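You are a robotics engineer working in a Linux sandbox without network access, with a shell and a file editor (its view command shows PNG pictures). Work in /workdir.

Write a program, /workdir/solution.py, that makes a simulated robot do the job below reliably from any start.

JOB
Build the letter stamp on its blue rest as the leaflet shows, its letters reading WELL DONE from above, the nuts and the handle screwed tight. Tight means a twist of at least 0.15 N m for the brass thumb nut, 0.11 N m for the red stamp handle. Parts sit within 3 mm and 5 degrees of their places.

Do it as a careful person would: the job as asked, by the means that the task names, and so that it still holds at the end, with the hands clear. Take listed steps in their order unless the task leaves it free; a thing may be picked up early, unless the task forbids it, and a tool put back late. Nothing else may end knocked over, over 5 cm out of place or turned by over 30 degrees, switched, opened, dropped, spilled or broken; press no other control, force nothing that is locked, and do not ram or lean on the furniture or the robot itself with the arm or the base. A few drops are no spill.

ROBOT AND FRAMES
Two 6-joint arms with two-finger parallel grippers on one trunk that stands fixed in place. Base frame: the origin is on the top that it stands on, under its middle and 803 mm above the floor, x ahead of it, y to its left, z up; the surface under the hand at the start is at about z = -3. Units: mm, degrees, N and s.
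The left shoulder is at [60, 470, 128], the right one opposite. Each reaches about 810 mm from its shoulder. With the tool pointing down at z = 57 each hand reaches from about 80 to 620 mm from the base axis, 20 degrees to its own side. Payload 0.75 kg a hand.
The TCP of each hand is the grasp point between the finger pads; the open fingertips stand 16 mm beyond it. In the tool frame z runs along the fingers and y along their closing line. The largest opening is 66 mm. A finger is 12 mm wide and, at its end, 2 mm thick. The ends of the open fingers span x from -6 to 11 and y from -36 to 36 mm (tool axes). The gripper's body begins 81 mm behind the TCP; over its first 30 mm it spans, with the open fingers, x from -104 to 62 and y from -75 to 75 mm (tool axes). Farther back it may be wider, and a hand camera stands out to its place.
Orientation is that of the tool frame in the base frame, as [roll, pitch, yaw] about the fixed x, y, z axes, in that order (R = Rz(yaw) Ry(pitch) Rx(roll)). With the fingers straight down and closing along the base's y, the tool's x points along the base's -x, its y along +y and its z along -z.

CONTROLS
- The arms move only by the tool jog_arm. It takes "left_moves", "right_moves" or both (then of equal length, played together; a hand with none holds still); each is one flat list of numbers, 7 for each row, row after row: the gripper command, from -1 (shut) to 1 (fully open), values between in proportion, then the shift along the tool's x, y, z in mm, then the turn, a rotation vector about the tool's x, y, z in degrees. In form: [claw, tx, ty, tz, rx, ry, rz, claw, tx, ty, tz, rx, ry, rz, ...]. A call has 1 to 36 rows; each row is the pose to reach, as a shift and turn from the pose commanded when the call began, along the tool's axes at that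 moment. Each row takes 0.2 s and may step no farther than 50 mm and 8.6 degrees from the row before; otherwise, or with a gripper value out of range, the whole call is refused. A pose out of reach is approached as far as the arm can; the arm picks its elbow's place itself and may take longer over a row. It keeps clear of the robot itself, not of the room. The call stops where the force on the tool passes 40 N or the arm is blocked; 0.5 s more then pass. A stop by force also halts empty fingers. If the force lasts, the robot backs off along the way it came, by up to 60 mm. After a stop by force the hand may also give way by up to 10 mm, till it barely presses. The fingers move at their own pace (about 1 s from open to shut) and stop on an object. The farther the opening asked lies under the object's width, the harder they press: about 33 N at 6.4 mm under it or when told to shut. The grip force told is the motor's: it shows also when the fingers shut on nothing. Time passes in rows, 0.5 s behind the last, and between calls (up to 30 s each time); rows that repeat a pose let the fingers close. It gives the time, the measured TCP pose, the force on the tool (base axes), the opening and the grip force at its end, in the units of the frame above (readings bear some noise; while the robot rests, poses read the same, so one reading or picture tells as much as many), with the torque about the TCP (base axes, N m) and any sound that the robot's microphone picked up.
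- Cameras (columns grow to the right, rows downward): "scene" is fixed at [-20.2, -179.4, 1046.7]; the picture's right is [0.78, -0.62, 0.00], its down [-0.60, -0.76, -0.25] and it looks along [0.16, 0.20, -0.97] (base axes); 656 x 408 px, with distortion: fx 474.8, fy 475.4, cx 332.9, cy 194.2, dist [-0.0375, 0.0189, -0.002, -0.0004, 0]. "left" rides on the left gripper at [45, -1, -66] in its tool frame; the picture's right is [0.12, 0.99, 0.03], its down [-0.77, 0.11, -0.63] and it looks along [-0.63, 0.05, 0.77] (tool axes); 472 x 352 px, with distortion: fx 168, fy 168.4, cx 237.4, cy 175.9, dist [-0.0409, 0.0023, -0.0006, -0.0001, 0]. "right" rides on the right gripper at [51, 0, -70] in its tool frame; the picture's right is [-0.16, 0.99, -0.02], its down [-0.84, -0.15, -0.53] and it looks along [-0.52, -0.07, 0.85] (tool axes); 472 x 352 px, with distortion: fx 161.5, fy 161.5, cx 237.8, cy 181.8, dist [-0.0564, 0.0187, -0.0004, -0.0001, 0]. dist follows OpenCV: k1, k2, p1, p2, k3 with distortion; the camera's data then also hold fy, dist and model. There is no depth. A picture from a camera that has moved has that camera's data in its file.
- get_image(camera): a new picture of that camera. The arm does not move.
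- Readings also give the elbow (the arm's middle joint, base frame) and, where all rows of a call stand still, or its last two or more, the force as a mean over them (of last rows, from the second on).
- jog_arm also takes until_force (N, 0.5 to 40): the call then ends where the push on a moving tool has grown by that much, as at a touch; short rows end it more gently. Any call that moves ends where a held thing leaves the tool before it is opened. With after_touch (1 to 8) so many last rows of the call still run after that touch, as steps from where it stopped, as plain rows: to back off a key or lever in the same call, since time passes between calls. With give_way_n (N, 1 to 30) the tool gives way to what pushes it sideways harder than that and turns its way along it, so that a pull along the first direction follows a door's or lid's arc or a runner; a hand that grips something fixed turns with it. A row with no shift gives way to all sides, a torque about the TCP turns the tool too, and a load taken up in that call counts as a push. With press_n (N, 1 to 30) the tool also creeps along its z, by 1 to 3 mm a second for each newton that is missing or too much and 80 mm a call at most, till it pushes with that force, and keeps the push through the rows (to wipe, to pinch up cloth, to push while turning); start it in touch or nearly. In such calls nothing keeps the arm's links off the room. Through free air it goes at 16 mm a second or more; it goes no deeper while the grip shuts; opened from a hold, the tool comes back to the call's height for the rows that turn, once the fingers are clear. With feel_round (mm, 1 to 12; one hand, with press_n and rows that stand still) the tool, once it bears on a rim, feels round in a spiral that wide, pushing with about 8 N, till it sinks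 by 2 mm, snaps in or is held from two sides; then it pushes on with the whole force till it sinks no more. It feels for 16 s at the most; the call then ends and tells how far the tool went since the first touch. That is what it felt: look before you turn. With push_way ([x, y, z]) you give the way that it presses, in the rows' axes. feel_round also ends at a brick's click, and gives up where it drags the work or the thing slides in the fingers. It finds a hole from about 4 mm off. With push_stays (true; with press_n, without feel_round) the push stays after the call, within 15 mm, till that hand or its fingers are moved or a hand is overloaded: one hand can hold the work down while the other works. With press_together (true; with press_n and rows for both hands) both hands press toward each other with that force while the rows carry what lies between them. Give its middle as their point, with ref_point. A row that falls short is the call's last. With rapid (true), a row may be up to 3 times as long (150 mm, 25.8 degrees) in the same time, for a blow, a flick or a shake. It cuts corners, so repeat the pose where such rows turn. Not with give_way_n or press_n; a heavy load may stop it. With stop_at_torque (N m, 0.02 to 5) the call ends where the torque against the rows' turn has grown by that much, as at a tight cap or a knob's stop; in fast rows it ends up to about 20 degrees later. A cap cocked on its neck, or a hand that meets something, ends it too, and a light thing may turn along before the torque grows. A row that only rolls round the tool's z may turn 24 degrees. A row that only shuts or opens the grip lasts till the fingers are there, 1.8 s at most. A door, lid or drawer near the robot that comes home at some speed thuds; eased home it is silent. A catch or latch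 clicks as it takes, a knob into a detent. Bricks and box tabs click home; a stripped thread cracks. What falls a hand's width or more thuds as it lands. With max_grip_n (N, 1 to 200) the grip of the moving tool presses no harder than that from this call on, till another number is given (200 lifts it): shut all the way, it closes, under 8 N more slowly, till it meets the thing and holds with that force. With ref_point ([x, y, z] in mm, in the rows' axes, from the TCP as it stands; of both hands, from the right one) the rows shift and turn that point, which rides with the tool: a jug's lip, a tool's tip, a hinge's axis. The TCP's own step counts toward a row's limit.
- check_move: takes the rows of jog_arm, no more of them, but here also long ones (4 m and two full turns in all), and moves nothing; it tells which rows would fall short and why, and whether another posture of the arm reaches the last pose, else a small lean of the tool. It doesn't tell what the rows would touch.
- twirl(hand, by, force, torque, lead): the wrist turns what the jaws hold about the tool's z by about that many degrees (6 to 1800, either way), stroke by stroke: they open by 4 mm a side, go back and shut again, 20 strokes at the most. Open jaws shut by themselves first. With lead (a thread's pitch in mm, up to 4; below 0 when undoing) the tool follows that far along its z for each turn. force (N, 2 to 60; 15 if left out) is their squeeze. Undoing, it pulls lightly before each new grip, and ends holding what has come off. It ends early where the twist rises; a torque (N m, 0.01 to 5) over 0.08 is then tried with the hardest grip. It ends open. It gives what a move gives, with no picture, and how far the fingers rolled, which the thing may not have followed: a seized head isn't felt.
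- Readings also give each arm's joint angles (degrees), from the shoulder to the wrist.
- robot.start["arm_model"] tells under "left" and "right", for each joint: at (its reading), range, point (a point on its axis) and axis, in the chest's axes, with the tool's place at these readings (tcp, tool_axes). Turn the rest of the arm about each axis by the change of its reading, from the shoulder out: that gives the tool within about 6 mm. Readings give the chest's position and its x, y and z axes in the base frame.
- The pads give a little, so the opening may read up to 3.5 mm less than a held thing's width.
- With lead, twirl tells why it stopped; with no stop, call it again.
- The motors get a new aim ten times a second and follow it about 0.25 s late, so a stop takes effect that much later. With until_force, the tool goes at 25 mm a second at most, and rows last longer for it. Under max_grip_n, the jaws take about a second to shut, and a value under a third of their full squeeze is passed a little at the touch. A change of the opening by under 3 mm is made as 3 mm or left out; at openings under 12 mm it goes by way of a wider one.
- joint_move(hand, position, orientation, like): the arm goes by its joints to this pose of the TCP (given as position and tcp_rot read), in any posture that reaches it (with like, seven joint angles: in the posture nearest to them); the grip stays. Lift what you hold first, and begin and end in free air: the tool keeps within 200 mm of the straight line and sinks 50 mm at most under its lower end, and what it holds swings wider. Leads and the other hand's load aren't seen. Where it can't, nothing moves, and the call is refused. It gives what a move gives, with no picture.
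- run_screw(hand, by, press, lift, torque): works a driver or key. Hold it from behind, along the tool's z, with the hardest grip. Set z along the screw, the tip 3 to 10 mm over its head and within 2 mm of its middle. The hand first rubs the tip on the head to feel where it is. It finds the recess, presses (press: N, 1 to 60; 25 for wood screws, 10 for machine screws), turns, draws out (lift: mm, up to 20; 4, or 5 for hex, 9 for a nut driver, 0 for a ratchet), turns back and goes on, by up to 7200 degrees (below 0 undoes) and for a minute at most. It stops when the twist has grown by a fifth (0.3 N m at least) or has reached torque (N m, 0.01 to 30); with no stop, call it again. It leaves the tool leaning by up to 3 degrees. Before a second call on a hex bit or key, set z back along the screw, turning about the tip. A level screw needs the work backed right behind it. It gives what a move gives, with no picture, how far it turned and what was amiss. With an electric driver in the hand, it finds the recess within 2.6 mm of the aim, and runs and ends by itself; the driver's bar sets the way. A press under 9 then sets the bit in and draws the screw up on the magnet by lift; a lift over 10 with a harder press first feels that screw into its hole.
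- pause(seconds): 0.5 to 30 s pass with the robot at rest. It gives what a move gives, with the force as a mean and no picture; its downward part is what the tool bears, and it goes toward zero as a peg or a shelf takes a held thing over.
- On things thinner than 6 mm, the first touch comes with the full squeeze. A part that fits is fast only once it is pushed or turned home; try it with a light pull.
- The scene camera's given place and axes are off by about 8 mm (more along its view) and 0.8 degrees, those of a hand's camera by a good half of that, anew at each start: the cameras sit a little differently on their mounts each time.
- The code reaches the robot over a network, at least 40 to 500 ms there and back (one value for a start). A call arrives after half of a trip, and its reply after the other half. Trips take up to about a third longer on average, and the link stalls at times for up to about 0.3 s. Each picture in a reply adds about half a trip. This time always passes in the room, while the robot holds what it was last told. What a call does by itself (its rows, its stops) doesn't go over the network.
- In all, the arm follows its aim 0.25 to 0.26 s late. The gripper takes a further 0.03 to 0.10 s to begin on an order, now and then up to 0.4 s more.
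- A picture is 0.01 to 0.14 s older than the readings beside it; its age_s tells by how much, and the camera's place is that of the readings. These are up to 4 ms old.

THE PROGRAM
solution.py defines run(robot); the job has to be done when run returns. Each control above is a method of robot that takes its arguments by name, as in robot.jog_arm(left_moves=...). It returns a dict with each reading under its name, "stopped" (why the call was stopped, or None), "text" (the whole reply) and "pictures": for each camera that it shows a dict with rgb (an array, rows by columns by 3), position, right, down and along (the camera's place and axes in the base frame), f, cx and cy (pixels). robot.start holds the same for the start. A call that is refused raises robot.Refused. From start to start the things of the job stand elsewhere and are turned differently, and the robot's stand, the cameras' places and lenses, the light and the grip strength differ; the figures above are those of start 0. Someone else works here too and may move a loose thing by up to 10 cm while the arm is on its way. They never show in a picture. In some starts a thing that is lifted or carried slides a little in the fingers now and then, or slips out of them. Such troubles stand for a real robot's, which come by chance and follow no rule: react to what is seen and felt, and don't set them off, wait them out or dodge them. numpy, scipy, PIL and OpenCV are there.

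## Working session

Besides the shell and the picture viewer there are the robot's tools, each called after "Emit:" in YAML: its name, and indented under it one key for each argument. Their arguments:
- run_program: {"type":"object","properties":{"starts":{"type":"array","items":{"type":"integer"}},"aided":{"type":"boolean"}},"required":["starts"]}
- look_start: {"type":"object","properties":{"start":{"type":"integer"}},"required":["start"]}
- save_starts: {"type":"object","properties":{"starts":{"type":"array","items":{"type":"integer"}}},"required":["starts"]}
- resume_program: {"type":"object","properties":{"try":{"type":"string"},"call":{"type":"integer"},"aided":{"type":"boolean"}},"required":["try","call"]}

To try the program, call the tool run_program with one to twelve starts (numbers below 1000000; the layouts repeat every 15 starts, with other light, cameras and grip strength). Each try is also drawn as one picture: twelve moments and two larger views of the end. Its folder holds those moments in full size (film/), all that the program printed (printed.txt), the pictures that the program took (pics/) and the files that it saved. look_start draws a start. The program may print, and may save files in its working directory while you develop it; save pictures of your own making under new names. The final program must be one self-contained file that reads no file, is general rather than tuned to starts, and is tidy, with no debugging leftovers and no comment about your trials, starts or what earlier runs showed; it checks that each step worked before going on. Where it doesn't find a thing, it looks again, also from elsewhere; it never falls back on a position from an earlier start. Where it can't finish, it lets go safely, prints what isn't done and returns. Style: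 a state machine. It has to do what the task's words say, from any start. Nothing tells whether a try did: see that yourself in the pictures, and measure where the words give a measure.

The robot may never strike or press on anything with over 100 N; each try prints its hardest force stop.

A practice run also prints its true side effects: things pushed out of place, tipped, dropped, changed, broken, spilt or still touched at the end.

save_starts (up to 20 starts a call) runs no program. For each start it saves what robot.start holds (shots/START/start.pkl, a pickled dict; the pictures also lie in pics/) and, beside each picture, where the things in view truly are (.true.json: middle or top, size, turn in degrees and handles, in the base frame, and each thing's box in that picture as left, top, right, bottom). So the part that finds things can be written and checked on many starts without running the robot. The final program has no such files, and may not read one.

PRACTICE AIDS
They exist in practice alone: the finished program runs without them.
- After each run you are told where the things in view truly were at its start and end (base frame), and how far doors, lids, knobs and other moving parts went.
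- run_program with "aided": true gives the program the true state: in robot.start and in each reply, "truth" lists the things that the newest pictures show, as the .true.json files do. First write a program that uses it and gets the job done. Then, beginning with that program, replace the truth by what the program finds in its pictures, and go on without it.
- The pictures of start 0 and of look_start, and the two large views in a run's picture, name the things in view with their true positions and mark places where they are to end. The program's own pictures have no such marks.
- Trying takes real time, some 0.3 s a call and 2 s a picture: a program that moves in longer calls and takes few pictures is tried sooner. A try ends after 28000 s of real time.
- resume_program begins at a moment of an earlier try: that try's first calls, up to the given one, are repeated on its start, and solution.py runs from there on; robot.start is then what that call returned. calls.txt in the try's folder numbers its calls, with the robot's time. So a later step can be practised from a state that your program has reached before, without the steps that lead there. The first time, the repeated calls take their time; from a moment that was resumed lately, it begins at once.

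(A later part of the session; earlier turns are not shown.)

```bash
cd /workdir && cat src/f_hand.py src/h_parts.py
```

```text
# ------------------------------------------------------------------ moving

DOWN = pose(rotation=np.diag([-1.0, 1, -1]))
TIP = 16.0
PAD_MIDDLE, PINCH = 3.0, 4.5
PADS = pose((PAD_MIDDLE, 0, TIP - PINCH))
WIDEST = 66.0
WRIST_LIMIT = 173.0
TRAVEL_HEIGHT = 108.0
TRUNK_CLEAR = 150.0
SHOULDER_CLEAR = (0, 55, 125, 160, 180), (138, 181, 181, 158, 164)


class Trouble(Exception):
    """A step did not go as it should."""


class OutOfReach(Trouble):
    """The arm cannot get there."""


class Hand(Arm):
    """Moves an arm to true poses, leading each joint by as much as it trails its command.

    How far the joints trail, and where exactly the command stands, is learnt from each move.
    """

    def __init__(self, robot, belief, side):
        super().__init__(belief, side, robot.start)
        self.robot, self.reply, self.claw = robot, robot.start, 1.0
        self.drive = Belief()
        self.drive.reset("friction", (0.06, 0.15, 0.12, 0.06, 0.08, 0.06, 0.1))
        self.drive.reset("droop", (0.001, 0.15, 0.1, 0.001, 0.03, 0.001, 0.1))
        self.lose_aim()

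    def send(self, rows, options):
        try:
            self.reply = self.robot.jog_arm(**{self.side + "_moves": np.ravel(rows).round(4).tolist()}, **options)
        except self.robot.Refused:
            self.lose_aim()
            raise
        self.take(self.reply)
        return self.reply

    def lose_aim(self):
        """After a call that sets the command by itself, it is known only roughly."""
        self.aim = self.ease()
        self.drive.reset("aim", (4, 4, 8, 1, 1, 1))

    def trail(self, angles, ways):
        """By how much the joints trail their commands when they move these ways."""
        reach = (abs(self.linkage.load(angles)[1]) - 5) / 2.5 * np.eye(6)[1]
        friction = self.drive["friction"] + (0.2, 0.68, 0.46, 0.2, 0.25, 0.2, 0.22)
        droop = self.drive["droop"] + (0, -0.8, -0.46, 0, 0, 0, -0.3)
        return droop[:6] + droop[6] * reach + ways * (friction[:6] + friction[6] * reach)

    def learn_trail(self, moved):
        to_joints = np.linalg.inv(self.linkage.slope(self.angles)[1])

        def miss():
            aim = self.aim @ nudge(self.drive["aim"])
            ahead = np.r_[aim[:3, 3] - self.read[:3, 3], turn_of(aim @ inv(self.read))]
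            return to_joints @ ahead - self.trail(self.angles, self.ways * moved)

        scatter = to_joints * (0.45, 0.45, 0.45, 0.17, 0.17, 0.17)
        floor = np.where(moved, 0.06, (0.25, 0.9, 0.5, 0.25, 0.3, 0.25))
        self.drive.loosen("aim", (0.1, 0.1, 0.1, 0.02, 0.02, 0.02))
        self.drive.learn(miss, np.linalg.inv(scatter @ scatter.T), np.zeros(6), floor)
        self.aim = self.aim @ nudge(self.drive["aim"])
        self.drive.mean[self.drive.slots["aim"]] = 0

    def angles_for(self, goal, angles=None, unwind=True):
        """The readings at which the tool truly is at the goal, or None if it is out of reach.

        Unless it may unwind, the wrist rather stays at its limit than swings all the way round.
        """
        angles = self.angles if angles is None else angles
        for _ in range(3):
            angles = self.linkage.solve(goal @ inv(self.pose(angles)) @ self.linkage.chain(angles)[0], angles)
            if angles is None:
                return None
        return np.r_[angles[:5], np.clip(wrap(angles[5]) if unwind else angles[5], -WRIST_LIMIT, WRIST_LIMIT)]

    def reaches(self, goal):
        """Whether the tool gets to the goal from the height at which it travels, with some margin."""
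        return self.angles_for(flat(z=max(TRAVEL_HEIGHT - goal[2, 3], 0) + 15) @ goal) is not None

    def reaches_down_to(self, place):
        return self.reaches(pose(place[:3, 3]) @ DOWN)

    def cramped(self, angles):
        """By how much the gripper's body would be too near its shoulder, which depends on the wrist's angle."""
        tool = self.linkage.chain(angles)[0]
        least = np.interp(abs(wrap(angles[5] + 10)), *SHOULDER_CLEAR) * min(1, 1.09 - tool[2, 3] / 400)
        return max(0, least - norm((apply(tool, (0, 0, -110)) - self.linkage.points[0])[:2]))

    def jog(self, aims, **options):
        """Command a run of poses, one a row; a torque asked for may end it early."""
        while aims:
            rows = [np.r_[self.claw, six_of(inv(self.aim) @ aim)] for aim in aims[:36]]
            rows = list(itertools.takewhile(lambda row: norm(row[4:]) < 170, rows))
            reply = self.send(rows, options)
            self.aim, aims = aims[len(rows) - 1], aims[len(rows):]
            if reply["stopped"]:
                self.lose_aim()
                if "torque" in reply["stopped"]:
                    return
                raise Trouble(reply["stopped"])
            if any("out of reach" in key for key in reply):
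                self.lose_aim()
                raise OutOfReach("the %s hand fell short" % self.side)

    def line(self, start, goal, step):
        """Joint angles along a straight, eased line to the goal, up to so many mm a row."""
        end = self.angles_for(goal, start, unwind=min(goal[2, 3], self.pose(start)[2, 3]) > TRAVEL_HEIGHT - 15)
        if end is None:
            raise OutOfReach("a place is out of the %s hand's reach" % self.side)
        first, last = (self.linkage.chain(angles)[0] for angles in (start, end))
        length = norm(last[:3, 3] - first[:3, 3])
        swing = max(norm(turn_of(inv(first) @ last)), norm(self.linkage.slope(start)[1][3:] @ (end - start)))
        count = int(max(1.6 * length / step, swing / 5, 1 + np.sqrt(length) / 1.4)) + 1
        path = [start]
        for share in (1 - np.cos(np.pi * np.arange(1, count + 1) / count)) / 2:
            between = self.linkage.chain(start + share * (end - start))[0]
            between[:3, 3] = first[:3, 3] + share * (last[:3, 3] - first[:3, 3])
            path.append(self.linkage.solve(between, path[-1]))
            if path[-1] is None:
                raise OutOfReach("the way is out of the %s hand's reach" % self.side)
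        return path[1:]

    def follow(self, path, **options):
        """Run through these joint angles, one set a row; tells which joints moved freely at the end."""
        aims, anchor, turned_at = [], self.angles, self.angles
        self.ways = self.ways * 0.5
        for angles in path:
            ways = np.where(abs(angles - anchor) > 0.03, np.sign(angles - anchor), self.ways)
            turned_at = np.where(ways != self.ways, anchor, turned_at)
            anchor, self.ways = np.where(abs(angles - anchor) > 0.03, angles, anchor), ways
            aims.append(self.linkage.chain(angles + self.trail(angles, ways))[0])
        self.jog(aims + aims[-1:], **options)
        return (self.angles - turned_at) * self.ways > 0.3

    def move(self, *goals, step=35.0, free=True):
        """Go through the goals; free tells that the hand touches nothing at the end."""
        path = [self.angles]
        for goal in goals:
            path += self.line(path[-1], goal, step)
        moved = self.follow(path[1:])
        if free:
            self.learn_trail(moved)

    def travel(self, goal, height=TRAVEL_HEIGHT, detour=False):
        """Go to the goal above everything on the table; by a detour if the trunk is in the way."""
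        start = self.pose()
        rise, over = (flat(z=max(height - end[2, 3], 0)) @ end for end in (start, goal))
        way = [rise] if rise[2, 3] - start[2, 3] > 3 else []
        nearest = min(np.linspace(rise[:3, 3], over[:3, 3]), key=lambda spot: norm(spot[:2]))
        if detour:
            way += [flat(x=max(TRUNK_CLEAR + 60 - end[0, 3], 0)) @ end for end in (rise, over)]
        elif norm(nearest[:2]) < min(TRUNK_CLEAR, norm(start[:2, 3]), norm(goal[:2, 3])) - 10:
            way.append(pose((TRUNK_CLEAR, nearest[1], nearest[2]), rise[:3, :3]))
        try:
            self.move(*way, over, *([goal] if over[2, 3] > goal[2, 3] else []))
        except OutOfReach:
            if detour:
                raise
            self.travel(goal, height, detour=True)

    def lift(self, by, **options):
        self.move(flat(z=by) @ self.pose(), **options)

    def ease(self):
        """The command that leaves the arm where it is, pressing on nothing."""
        self.ways = np.zeros(6)
        return self.linkage.chain(self.angles + self.trail(self.angles, self.ways))[0]

    def twist(self, by):
        """Roll the wrist alone, clockwise as seen from above."""
        start = self.ease()
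        start = start @ flat(yaw=yaw_of(inv(start) @ self.aim))
        self.jog([start @ flat(yaw=angle) for angle in np.linspace(0, by, 2 + int(abs(by) / 23))])

    def swing(self, by, rate, axis, press, **options):
        """Turn what the pads hold clockwise about its axis, which lies so far along the tool's x, aiming press mm below it."""
        path = [self.angles]
        for angle in np.linspace(0, by, 2 + int(abs(by) / rate))[1:]:
            depth = min(angle / 10, press) + THREAD_PITCH * angle / 360
            path.append(self.linkage.solve(self.read @ flat(axis, 0, depth, angle) @ flat(-axis), path[-1]))
            if path[-1] is None:
                raise OutOfReach("the %s hand cannot turn here" % self.side)
        self.follow(path[1:], rapid=rate > 8, **options)

    def torque(self):
        return self.reply[self.side + "_moment"][2]

    def open_to(self, width, **options):
        rows = 2 + int(abs(width - self.opening) / 12)
        self.claw = float(np.clip(2 * width / WIDEST - 1, -1, 1))
        self.jog([self.ease()] * rows, **options)


# ------------------------------------------------------------------- parts

class Part:
    """A part whose pose is kept relative to what carries it: the table, another part or a hand.

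    It is laid out shelf above the table; fallen, it may lie at one of the tilts and show a sole
    of another colour. Its place in the stamp is home, a point of its base, at any of its turns.
    It is gripped with the fingertips at the height tip, and meets its base entry above its place.
    """

    side, shelf, sole, tilts = "right", 0.0, 0.0, ()
    shaky, slack, size_doubt, sizes = 1.0, 0.0, 0.05, (1.0,)
    period, turns = 180, (0, 180)
    opening = parting = WIDEST
    sink, torque, letter = 4.0, None, None

    def __init__(self, belief, base=None, home=None):
        self.belief, self.base, self.home, self.members = belief, base, home, (self,)
        self.carrier, self.seat, self.offset = None, np.zeros(3), pose()
        self.rise, self.tight = 0.0, False
        self.hint, self.troubles, self.set_downs, self.failed_grips = None, 0, 0, []
        belief.reset((self, "size"), [self.size_doubt])

    @property
    def large(self):
        return self.shape.radius > 50

    @property
    def known(self):
        return self.carrier is not None and self.carrier.known

    @property
    def placed(self):
        return self.carrier is not None and self.carrier is self.base

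    @property
    def done(self):
        return self.placed and (self.tight or not self.torque)

    def scale(self):
        return 1 + self.belief["scale"][0] / 100

    def size(self):
        """The scale at which it appears in pictures, where rounded edges mislead."""
        return self.scale() + self.belief[self, "size"][0] / 100

    def pose(self):
        return self.carrier.pose() @ pose(self.seat * self.scale()) @ self.offset @ nudge(self.belief[self])

    def point(self, x=0.0, y=0.0, z=0.0):
        """The pose of a point of the part, given in nominal mm."""
        return self.pose() @ pose(np.multiply((x, y, z), self.scale()))

    def target(self):
        return self.base.point(*self.home)

    def off_place(self):
        return (inv(self.target()) @ self.pose())[:3, 3]

    def found_in_place(self):
        """Whether it was found in its place, or on the thread above it."""
        x, y, z = self.off_place()
        turned = abs(wrap(yaw_of(inv(self.target()) @ self.pose()) - np.array(self.turns))).min()
        return np.hypot(x, y) < 3 and tilt_of(self.pose()) < 3 and (z < self.entry + 2 if self.torque else z < 3 and turned < 10)

    def at_thread(self):
        """Whether it is so near its thread that it may have caught."""
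        return bool(self.torque) and self.base.known and norm(self.off_place()[:2]) < 8 and self.off_place()[2] < self.entry + 9

    def off_thread(self):
        """Below zero where its hole has gone over the stud: the higher and the farther aside, the more."""
        return self.off_place()[2] - self.entry * self.scale() + norm(self.off_place()[:2]) / 2

    def grip(self, yaw, shift=PAD_MIDDLE, lean=0.0):
        return flat(z=self.tip * self.scale(), yaw=yaw) @ leaning(lean) @ DOWN @ flat(-shift, 0, -TIP)

    def grips(self):
        """The tool's possible poses on the part, each with a cost."""
        return [(self.grip(yaw, shift), abs(shift) / 5) for yaw in (0, 180) for shift in (0, 15, -15, 30, -30)]

    def put(self, carrier, seat, offset, spread):
        self.carrier, self.seat, self.offset = carrier, np.array(seat, float), offset
        self.belief.reset(self, spread)

    def put_in_place(self):
        """It sits in its place, or as far up its thread as it has still to be turned."""
        if self.torque and not self.placed:
            self.rise = np.clip(self.off_place()[2] + 0.5, 0, self.entry - self.sink)
        self.put(self.base, self.home, flat(z=max(self.rise, 0)), self.play)

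    def lose(self):
        self.hint, self.carrier, self.tight = self.pose()[:2, 3], None, False

    def stir(self, share=1.0):
        """It may have slid since it was last seen: in its place within its play, else freely."""
        if self.placed:
            self.belief.fade(self, self.play, np.sqrt(1 - share ** 2))
        elif isinstance(self.carrier, Hand):
            self.belief.loosen(self, share * np.array([3, 0.2, 4, 0.3, 3, 0.5]))
        else:
            self.belief.loosen(self, share * np.array([4, 4, 0.2, 0.1, 0.1, min(200 / self.shape.radius, 8)]))


class Rest(Part):
    name, shape, colour, skin = "rest", rest_shape(), (-151, 0.32), polygon(74)
    rim = np.vstack([rectangle(length, REST_WIDTH - 6) for length in (30, 90, 150, 170)])
    sizes = (0.88, 0.92, 0.96, 1.0, 1.04, 1.08)  # It is looked for before the scale is known.


class Frame(Part):
    name, shape, colour, skin = "frame", frame_shape(), (60, 0.16), polygon(10) * (8, 1)
    shelf, width, tip, entry = RUNNER_TOP, FRAME_WIDTH, 1.0, WALL_TOP - LEDGE_TOP
    play = (1.5, 1.5, 0.2, 0.15, 0.1, 1.0)


class Plate(Part):
    name, shape, colour, skin = "plate", plate_shape(), (30, 0.5), polygon(36) * (2.5, 1)
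    shelf, width, tip, entry = RUNNER_TOP, PLATE_WIDTH, -1.0, STUD_TOP - COLLAR_TOP
    play = (0.45, 0.45, 0.2, 0.2, 0.1, 0.4)


class Block(Part):
    COLOURS = {"W": (9, 0.68), "E": (51, 0.71), "L": (111, 0.52), "D": (-140, 0.45), "O": (26, 0.67), "N": (-71, 0.37)}
    side, skin = "left", np.vstack([rectangle(14.2, width) for width in (3, 8, 13)])
    shelf, shaky, size_doubt, period = BOARD_TOP, 12.0, 1.0, 90
    sole, tilts = STEM_WIDTH, (22, 45, 65, 85, 112, 140, 180)
    width, tip, entry, opening, parting = 16.3, STEM_TOP + 2, STEM_TOP, 31.0, 23.0
    play = (0.5, 0.5, 0.3, 0.2, 0.2, 2.0)

    def __init__(self, belief, base, home, letter):
        super().__init__(belief, base, home)
        self.name, self.letter = "letter " + letter, letter
        self.shape, self.colour = block_shape(letter), self.COLOURS[letter]
        self.turns = (0, 180) if letter in "ON" else (0,)

    def grips(self):
        return [(self.grip(yaw, lean=lean), abs(lean) / 2) for yaw in range(0, 360, 90) for lean in (0, 7, -7)]


class Nut(Part):
    name, shape, colour, skin = "nut", nut_shape(), (47, 0.66), polygon(15)
    shaky, size_doubt, period, turns = 12.0, 1.0, 1, range(0, 360, 10)
    width, tip, entry, opening, parting = 21.0, 4.0, STUD_TOP - COLLAR_TOP - PLATE_THICK, 30.0, 37.0
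    shelf, tilts = BOARD_TOP, (20, 40, 65, 90, 115, 140, 160, 180)
    sink, torque, notch = 1.2, 0.15, 6.0
    play = (0.3, 0.3, 0.6, 0.2, 0.2, 12)

    def grips(self):
        return [(self.grip(yaw), 0) for yaw in range(0, 360, 15)]


class Handle(Nut):
    name, shape, colour, skin = "handle", handle_shape(), (7, 0.7), polygon(22)
    width, tip, entry, opening, parting = 30.0, 25.0, PLATE_STUD_TOP - PLATE_THICK, 44.0, 46.0
    tilts, sink, torque, notch = (30, 55, 79, 100, 125), 3.5, 0.11, 2.0
```

```bash
cd /workdir && cat src/i_bench.py src/b_parts.py
```

```text
# --------------------------------------------------------------- the bench

SIDES = {"left": 1, "right": -1}
SEARCH_SPOTS = [(x, y) for x in (15, 100, 185, 270) for y in (-230, 230)] + [(125, 0), (165, 0), (215, 0), (280, 0)]


class Bench:
    """Both hands and all the parts; looks at them, and looks for them."""

    def __init__(self, robot):
        self.robot, self.belief = robot, Belief()
        belief = self.belief
        belief.reset("scale", [3.0])
        self.table = Table(belief)
        self.hands = {side: Hand(robot, belief, side) for side in ("right", "left")}
        self.rest = Rest(belief)
        self.frame = Frame(belief, self.rest, (0, 0, LEDGE_TOP))
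        self.plate = Plate(belief, self.frame, (0, 0, COLLAR_TOP))
        self.blocks = [Block(belief, self.frame, (*slot_place(row, column), FRAME_THICK - STEM_TOP), letter)
                       for row, word in enumerate(("WELL", "DONE")) for column, letter in enumerate(word)]
        self.nuts = [Nut(belief, self.frame, (x, 0, COLLAR_TOP + PLATE_THICK)) for x in (-STUD_AT, STUD_AT)]
        self.handle = Handle(belief, self.plate, (0, 0, PLATE_THICK))
        self.stack = Stack(self.frame, self.plate)
        self.steps = [self.frame, *self.blocks, self.plate, *self.nuts, self.handle]
        self.parts = [self.rest] + self.steps
        self.hand, self.view = self.hands["right"], None

    def use(self, side):
        """Work on with this hand, with the other one out of the way; None clears both."""
        for other, hand in self.hands.items():
            parking = flat(280, 310 * SIDES[other], 135) @ DOWN
            if other != side and norm(hand.pose()[:3, 3] - parking[:3, 3]) > 40:
                hand.travel(parking)
        self.hand = self.hands.get(side, self.hand)

    def holder(self):
        """The hand that holds a part, if one does."""
        return next((part.carrier for part in self.parts if isinstance(part.carrier, Hand)), None)

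    def stamp(self):
        """The parts by which the stamp shows, as far as it is built."""
        body = [self.stack] if self.plate.placed else [self.frame] if self.frame.placed else []
        return [self.rest] + body + [nut for nut in self.nuts if nut.done]

    def look(self, *parts):
        """Take a picture and learn from it; returns those of the parts that are not where they should show."""
        side = self.hand.side
        self.view = View(self.hand, self.robot.get_image(camera=side)["pictures"][side], self.parts)
        if self.hand is not self.holder():
            self.track(self.view.fingers, convincing=0.75)
        missing = [part for part in dict.fromkeys(parts) if not self.track(part)]
        if self.stack in parts and self.stack not in missing:
            self.plate.stir(0.3)
            fit = Fit(self.view, self.plate)
            if fit.support > 0.5 and fit.surprise < 5:
                fit.accept()
        return missing

    def track(self, part, convincing=0.45):
        """Learn from the part's edges in the view, allowing for a slide; tells whether it is there or out of sight."""
        fit = Fit(self.view, part)
        if fit.count < 20:
            return True
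        if part is self.rest:  # Where little of it shows, its long edges fit anywhere along themselves.
            convincing = max(convincing, 0.75 - fit.count / 600)
        if fit.support < 0.62 or fit.surprise > 3.5:
            firm = self.belief.mean.copy(), self.belief.cov.copy()
            part.stir()
            slid = Fit(self.view, part)
            if slid.support > max(convincing, fit.support + (0.05 if fit.surprise < 4.5 else -0.05)):
                fit = slid
            else:
                self.belief.mean, self.belief.cov = firm
        if fit.support > min(0.33 + fit.surprise / 30, 0.45) and fit.surprise < 6:
            fit.accept()
            return True
        return False

    def vantage(self, spot, height, yaw):
        """A tool pose within reach from which the camera sees the spot, if it can between the fingers."""
        goal, shoulder = flat(*spot[:2], height, yaw) @ DOWN @ flat(x=-15), self.hand.linkage.points[0, :2]
        for post, least in ((np.zeros(2), 125), (shoulder, 162)):
            goal[:2, 3] = post + (goal[:2, 3] - post) * max(1, least / norm(goal[:2, 3] - post))
        while norm(goal[:2, 3] - shoulder) > 450 and not self.hand.reaches(goal):
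            goal[:2, 3] -= 10 * unit(goal[:2, 3] - shoulder)
        return goal

    def find(self, part):
        """Look for the part, first where it was last seen, then all over the table."""
        if part.known:
            part.lose()
        known = [other.pose()[:2, 3] for other in self.steps if other.carrier is self.table and other.side == part.side]
        near = known[-1] if known else (165, 0) if part is self.rest else (100, 230 * SIDES[part.side])
        spots = SEARCH_SPOTS if part.hint is None else SEARCH_SPOTS + [tuple(part.hint)]
        spots = sorted(spots, key=lambda spot: norm(np.subtract(spot, near if part.hint is None else part.hint)))
        for again in (False, True):
            least, untried, tried, yaw = 0.46 if part.hint is None else 0.32, [], [], 50 * ((again + part.troubles + 1) % 3 - 1)
            for spot in spots:
                if self.go_over(spot, 130, yaw, part.side):
                    least = max(least - 0.08, 0.11)
                    untried = sorted(untried + self.guesses(part, spot, 130, self.floor_at(spot, part))[:3], key=by_score)
                while untried and untried[-1][0] > least:
                    guess = untried.pop()[1]
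                    if all(norm(guess[:2, 3] - other) > 15 for other in tried):
                        tried.append(guess[:2, 3])
                        if self.examine(part, guess, yaw, again or part.hint is not None):
                            return
                        part.carrier = None
        raise Trouble("the %s is nowhere to be seen" % part.name)

    def go_over(self, spot, height, yaw, side):
        """Look down on the spot with the nearer free hand; tells whether it could."""
        free = [other for other, hand in self.hands.items() if hand is not self.holder()]
        self.use(max(free, key=lambda other: SIDES[other] * (spot[1] + 140 * SIDES[side])))
        self.hand.claw = 1.0
        try:
            self.hand.travel(self.vantage(spot, height, yaw), min(height, TRAVEL_HEIGHT))
        except OutOfReach:
            return False
        self.look()
        return True

    def floor_at(self, spot, part):
        """The height at which the part would lie at the spot: on its board, unless it has strayed."""
        floor = self.table.pose()[2, 3] + part.shelf
        if part.hint is None:
            return floor
        under = [other.point(*other.shape.middle)[2, 3] - 3 for other in self.parts if other.large and other.known and other is not part
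                 and other.shape.hides(np.array([0, 0, 1e4]), apply(inv(other.pose()), [(*spot, floor - 50)]))[0]]
        return max([floor - part.shelf / 3] + under)

    def guesses(self, part, spot, reach, floor):
        """Poses near the spot at which the part may stand, the likeliest first; its twin is left out."""
        if part is self.rest and self.plate.placed:  # The plate hides most of it.
            above = (LEDGE_TOP + COLLAR_TOP) * part.scale()
            return [(score, placed @ flat(z=-above)) for score, placed in self.guesses(self.plate, spot, reach, floor + above)]
        eye, top = self.view.camera()[:3, 3], part.shape.middle
        twins = [unit(apply(other.pose(), top) - eye) for other in self.steps if other.known and other is not part and other.name == part.name]
        return [(score, placed) for score, placed in Chart(self.view, part, (*spot, floor + top[2]), reach).upright(floor)
                if all(norm(unit(apply(placed, top) - eye) - twin) > 0.06 for twin in twins)]

    def examine(self, part, guess, yaw, strayed):
        """Look closely at a guess, and take it as the part's pose if it proves right.

        A part that may have strayed can lie at any height or tilt, so it takes a second view.
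        """
        spot, height, yaw = guess[:2, 3], *((115, wrap(yaw_of(guess) + 90, 180)) if part.large else (95, yaw))
        if not self.go_over(spot, height, yaw, part.side):
            return False
        floor, tilt = self.floor_at(spot, part), 4 if strayed and part.large and part.shelf else 0.1
        spread = (2.5, 2.5, 0.02 if part is self.rest else 8 if strayed else 2.5, tilt, tilt, 3 if part.large else 7)
        guesses = self.guesses(part, spot, 25, floor)[:3]
        fit = next(filter(self.is_right, (self.try_pose(part, placed, spread) for _, placed in guesses)), None)
        if not fit and strayed and part.tilts and guesses:
            fit = self.try_fallen(part, guesses[0][1])
        if not fit:
            return False
        if not part.large:
            fit.floor[6] = 4.0  # From afar, a shadow is easily taken for part of it.
        if tilt_of(part.pose()) < 1:
            self.belief.loosen(part, (30, 30, 0, 0, 0, 10))
        fit.accept()
        return not strayed or (self.go_over(part.pose()[:2, 3], height, yaw + 55, part.side) and not self.look(part))

    def try_pose(self, part, placed, spread):
        """The fit of the part from about this pose, turned as its letter or the stamp's axes ask."""
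        turned = read_letter(self.view, part, placed)[2] if part.letter else 180 * (part.large and abs(wrap(yaw_of(placed) + 90)) > 90)
        part.put(self.table, (0, 0, 0), inv(self.table.pose()) @ placed @ flat(yaw=turned), spread)
        return Fit(self.view, part)

    def is_right(self, fit):
        """Whether the part's edges, colour and letter are there."""
        part, placed = fit.thing, self.view.camera() @ fit.placed
        support, marks = fit.support, fit.marks if fit.edges.marks.any() else 0.55
        if part in self.nuts:  # Brass may be as bright as its ground, and the hole's rim shines.
            support, marks = support + 0.1, 0.55 * shows_nut_top(self.view, part, placed)
        if fit.count < 25 or support < 0.5 or support + marks < 1 + fit.surprise / 30:
            return False
        if part.letter:
            match, *reading = read_letter(self.view, part, placed)
            if match < 0.75 or reading != [part.letter, 0]:
                return False
        skin, hidden = (part.rim, 70) if part is self.rest and self.frame.placed else (part.skin, 25)
        return np.percentile(likeness(face_values(self.view, part, placed, skin[None]), part.colour), hidden) > 0.12

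    def try_fallen(self, part, guess):
        """The best fit of the part lying at any tilt where the guess shows, if there is a fair one."""
        match, letter, _ = max(read_letter(self.view, part, guess @ flat(yaw=yaw)) for yaw in range(0, 90, 10))
        if match > 0.75 and letter != part.letter:
            return None
        spread, rated = (5, 5, 5, 8, 8, 15), []
        turned_over = [(0.6, guess @ flat(z=NUT_TOP) @ leaning(180))] if part in self.nuts else []
        for cover, placed in Chart(self.view, part, apply(guess, part.shape.middle / 2), 20).fallen() + turned_over:
            fit = self.try_pose(part, placed, spread)
            facing = -unit(fit.placed[:3, 3]) @ fit.placed[:3, 2]
            if part in self.nuts and facing > 0.6 and not shows_nut_top(self.view, part, self.view.camera() @ fit.placed):
                continue
            marks = max(facing, 0) * (fit.marks - 0.5) if part.letter else 0
            on_its_side = abs(tilt_of(placed) - 85) < 10
            if fit.support > (0.47 if part.letter else 0.42):
                rated.append((cover + fit.support + marks + 0.08 * on_its_side, fit, part.offset))
        _, fit, part.offset = max(rated, key=by_score, default=(0, None, pose()))
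        return fit


# The parts at their nominal size, in mm. Each part's origin is the middle of its underside.
REST_LENGTH, REST_WIDTH, REST_FLOOR = 176.67, 84.01, 7.29
LEDGE_FROM, LEDGE_TO, LEDGE_WIDTH, LEDGE_TOP = 50.36, 74.34, 60.02, 15.25
WALL_THICK, WALL_TOP = 3.06, 21.22
FRAME_LENGTH, FRAME_WIDTH, FRAME_THICK = 144.00, 55.58, 9.67
SLOT_WIDTH, SLOT_PITCH, ROW_PITCH = 14.44, 20.09, 32.58
STUD_AT, STUD_WIDTH, STUD_TOP, COLLAR_WIDTH, COLLAR_TOP = 57.49, 5.44, 37.17, 9.34, 20.89
PLATE_LENGTH, PLATE_WIDTH, PLATE_THICK, PLATE_HOLE, PLATE_STUD_TOP = 143.85, 53.42, 8.66, 7.09, 15.88
SOLE_WIDTH, STEM_WIDTH, HEAD_WIDTH, SOLE_TOP, STEM_TOP, BLOCK_TOP = 9.50, 13.20, 16.84, 4.00, 14.06, 25.05
NUT_WIDTH, NUT_TOP, NUT_HOLE, BOSS_WIDTH, BOSS_TOP = 21.70, 12.20, 7.70, 12.00, 3.10
HANDLE_FOOT = ((0, 20), (12, 20), (18, 15))
HANDLE_KNOB = ((18, 15), (26.3, 30), (38.2, 30.9), (40.5, 25), (42, 8))
THREAD_PITCH = 1.0
BOARD_TOP, RUNNER_TOP = 8.3, 17.2

PALE, DARK = (0.1, 0.3, 0.9), (-0.6, -0.6, -0.3)
BLUE, RED, BRIGHT = (-0.8, -0.1, 0.6), (0.45, -0.9, 0.0), (0.6, 0.6, 0.5)


def slot_place(row, column):
    """The middle of a slot in the frame's axes: x runs along the words, y up the letters."""
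    return (column - 1.5) * SLOT_PITCH, (0.5 - row) * ROW_PITCH


def rest_shape():
    shape = Shape(3.0, REST_FLOOR)
    shape.prism(rectangle(REST_LENGTH, REST_WIDTH), 0, REST_FLOOR, BLUE)
    length, middle = LEDGE_TO - LEDGE_FROM, (LEDGE_TO + LEDGE_FROM) / 2
    for end in (-1, 1):
        shape.prism(rectangle(length, LEDGE_WIDTH, end * middle), REST_FLOOR, LEDGE_TOP)
        shape.prism(rectangle(WALL_THICK, LEDGE_WIDTH + 2 * WALL_THICK, end * (LEDGE_TO + WALL_THICK / 2)),
                    REST_FLOOR, WALL_TOP)
        for side in (-1, 1):
            shape.prism(rectangle(length, WALL_THICK, end * middle, side * (LEDGE_WIDTH + WALL_THICK) / 2),
                        REST_FLOOR, WALL_TOP)
    return shape.done()


def frame_shape():
    shape = Shape(3.0, FRAME_THICK)
    shape.prism(rectangle(FRAME_LENGTH, FRAME_WIDTH), 0, FRAME_THICK, PALE)
    for row, column in itertools.product(range(2), range(4)):
        shape.hole(rectangle(SLOT_WIDTH, SLOT_WIDTH, *slot_place(row, column)), FRAME_THICK, PALE)
    for x in (-STUD_AT, STUD_AT):
        shape.prism(polygon(COLLAR_WIDTH, x, sides=12), FRAME_THICK, COLLAR_TOP, foot=False)
        shape.prism(polygon(STUD_WIDTH, x, sides=12), COLLAR_TOP, STUD_TOP, foot=False)
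    return shape.done()


def stack_shape():
    shape, top = Shape(3.0, COLLAR_TOP), COLLAR_TOP + PLATE_THICK
    shape.prism(rectangle(FRAME_LENGTH, FRAME_WIDTH), 0, FRAME_THICK, PALE)
    shape.prism(rectangle(PLATE_LENGTH, PLATE_WIDTH), COLLAR_TOP, top)
    for x in (-STUD_AT, 0, STUD_AT):
        shape.prism(polygon(STUD_WIDTH, x, sides=12), top, STUD_TOP, PALE, foot=False, creases=False)
    return shape.done()


def plate_shape():
    shape = Shape(3.0, PLATE_THICK)
    shape.prism(rectangle(PLATE_LENGTH, PLATE_WIDTH), 0, PLATE_THICK)
    for x in (-STUD_AT, STUD_AT):
        shape.hole(polygon(PLATE_HOLE, x, sides=12), PLATE_THICK)
    shape.prism(polygon(STUD_WIDTH, sides=12), PLATE_THICK, PLATE_STUD_TOP, PALE, creases=False)
    return shape.done()


def arc(x, width, start, end):
    angles = np.radians(np.linspace(start, end, 25))
    return list(zip(x + width * np.cos(angles), 5.4 * np.sin(angles)))


DARK_LETTERS = "EA"
STROKES = {
    "W": [[(-5.4, 5.4), (-2.7, -5.4), (0, 2.2), (2.7, -5.4), (5.4, 5.4)]],
    "E": [[(4, 5.4), (-3.8, 5.4), (-3.8, -5.4), (4, -5.4)], [(-3.8, 0), (2.6, 0)]],
    "L": [[(-3.5, 5.4), (-3.5, -5.4), (4, -5.4)]],
    "D": [[(-3.5, 5.4), (-3.5, -5.4)] + arc(-1, 5.5, -90, 90) + [(-3.5, 5.4)]],
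    "O": [arc(0, 4.4, 0, 360)],
    "N": [[(-3.8, -5.4), (-3.8, 5.4), (3.8, -5.4), (3.8, 5.4)]],
    "A": [[(-4.4, -5.4), (0, 5.4), (4.4, -5.4)], [(-2.7, -1.6), (2.7, -1.6)]],
    "T": [[(-4.4, 5.4), (4.4, 5.4)], [(0, 5.4), (0, -5.4)]],
}


def glyph(letter):
    """A picture of the letter, 20 mm square at 20 pixels a mm, with rows along y."""
    sheet = np.zeros((401, 401), np.uint8)
    return cv2.polylines(sheet, [np.int32(np.rint(np.multiply(stroke, 20) + 200)) for stroke in STROKES[letter]], False, 1, 41)


def block_shape(letter):
    shape = Shape(2.0, BLOCK_TOP)
    shape.prism(rectangle(HEAD_WIDTH, HEAD_WIDTH), STEM_TOP, BLOCK_TOP)
    shape.prism(rectangle(STEM_WIDTH, STEM_WIDTH), SOLE_TOP, STEM_TOP)
    shape.prism(rectangle(SOLE_WIDTH, SOLE_WIDTH), 0, SOLE_TOP, creases=False)
    for contour in cv2.findContours(glyph(letter), cv2.RETR_LIST, cv2.CHAIN_APPROX_NONE)[0]:
        corners = np.insert(contour[::-36, 0] / 20 - 10, 2, BLOCK_TOP, axis=1)
        for start, end in zip(corners, np.roll(corners, -1, 0)):
            shape.edge(start, end, (0, 0, 1), (0, 0, -1), DARK if letter in DARK_LETTERS else BRIGHT, mark=True)
    return shape.done()


def nut_shape():
    shape = Shape(2.0, NUT_TOP)
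    shape.prism(polygon(NUT_WIDTH, sides=18), BOSS_TOP, NUT_TOP)
    shape.prism(polygon(BOSS_WIDTH, sides=12), 0, BOSS_TOP)
    shape.hole(polygon(NUT_HOLE, sides=14), NUT_TOP)
    shape.hole(polygon(NUT_HOLE, sides=14), 0, facing=-1)
    return shape.done()


def handle_shape():
    shape = Shape(2.0, HANDLE_KNOB[2][0])
    shape.lathe(HANDLE_FOOT, RED)
    shape.lathe(HANDLE_KNOB, RED)
    return shape.done()


def finger_shape(opening):
    """Both fingers in the tool's axes: three straight outline edges each, and their bulk."""
    shape = Shape(4.0, 0.0)
    tip, heel, root = np.array([[8.4, -0.25, 16.0], [-1.55, -0.25, 16.0], [-23.7, 5.95, -44.2]])
    nail, back = np.array([[8.4, 1.8, 16.0], [17.2, 21.85, -29.2]])
    blade = [tip, heel, root, nail, (-1.5, 1.5, 16), (20, 6, -44), (20, 28, -44), (-23.5, 28, -44)]
    knuckle = [(x, y, z) for x, z in ((19, -36), (33, -52), (33, -80), (-30, -80), (-23, -44)) for y in (6, 45)]
    for side in (-1, 1):
        def placed(points):
            return np.add(points, (0, opening / 2, 0)) * (1, side, 1)
        for start, end in ((root, heel), (heel, tip), (nail, back)):
            shape.edge(*placed([end, start])[::side], (1, 0, 0), (-1, 0, 0), DARK)
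        shape.lump(placed(blade))
        shape.lump(placed(knuckle))
    return shape.done()
```

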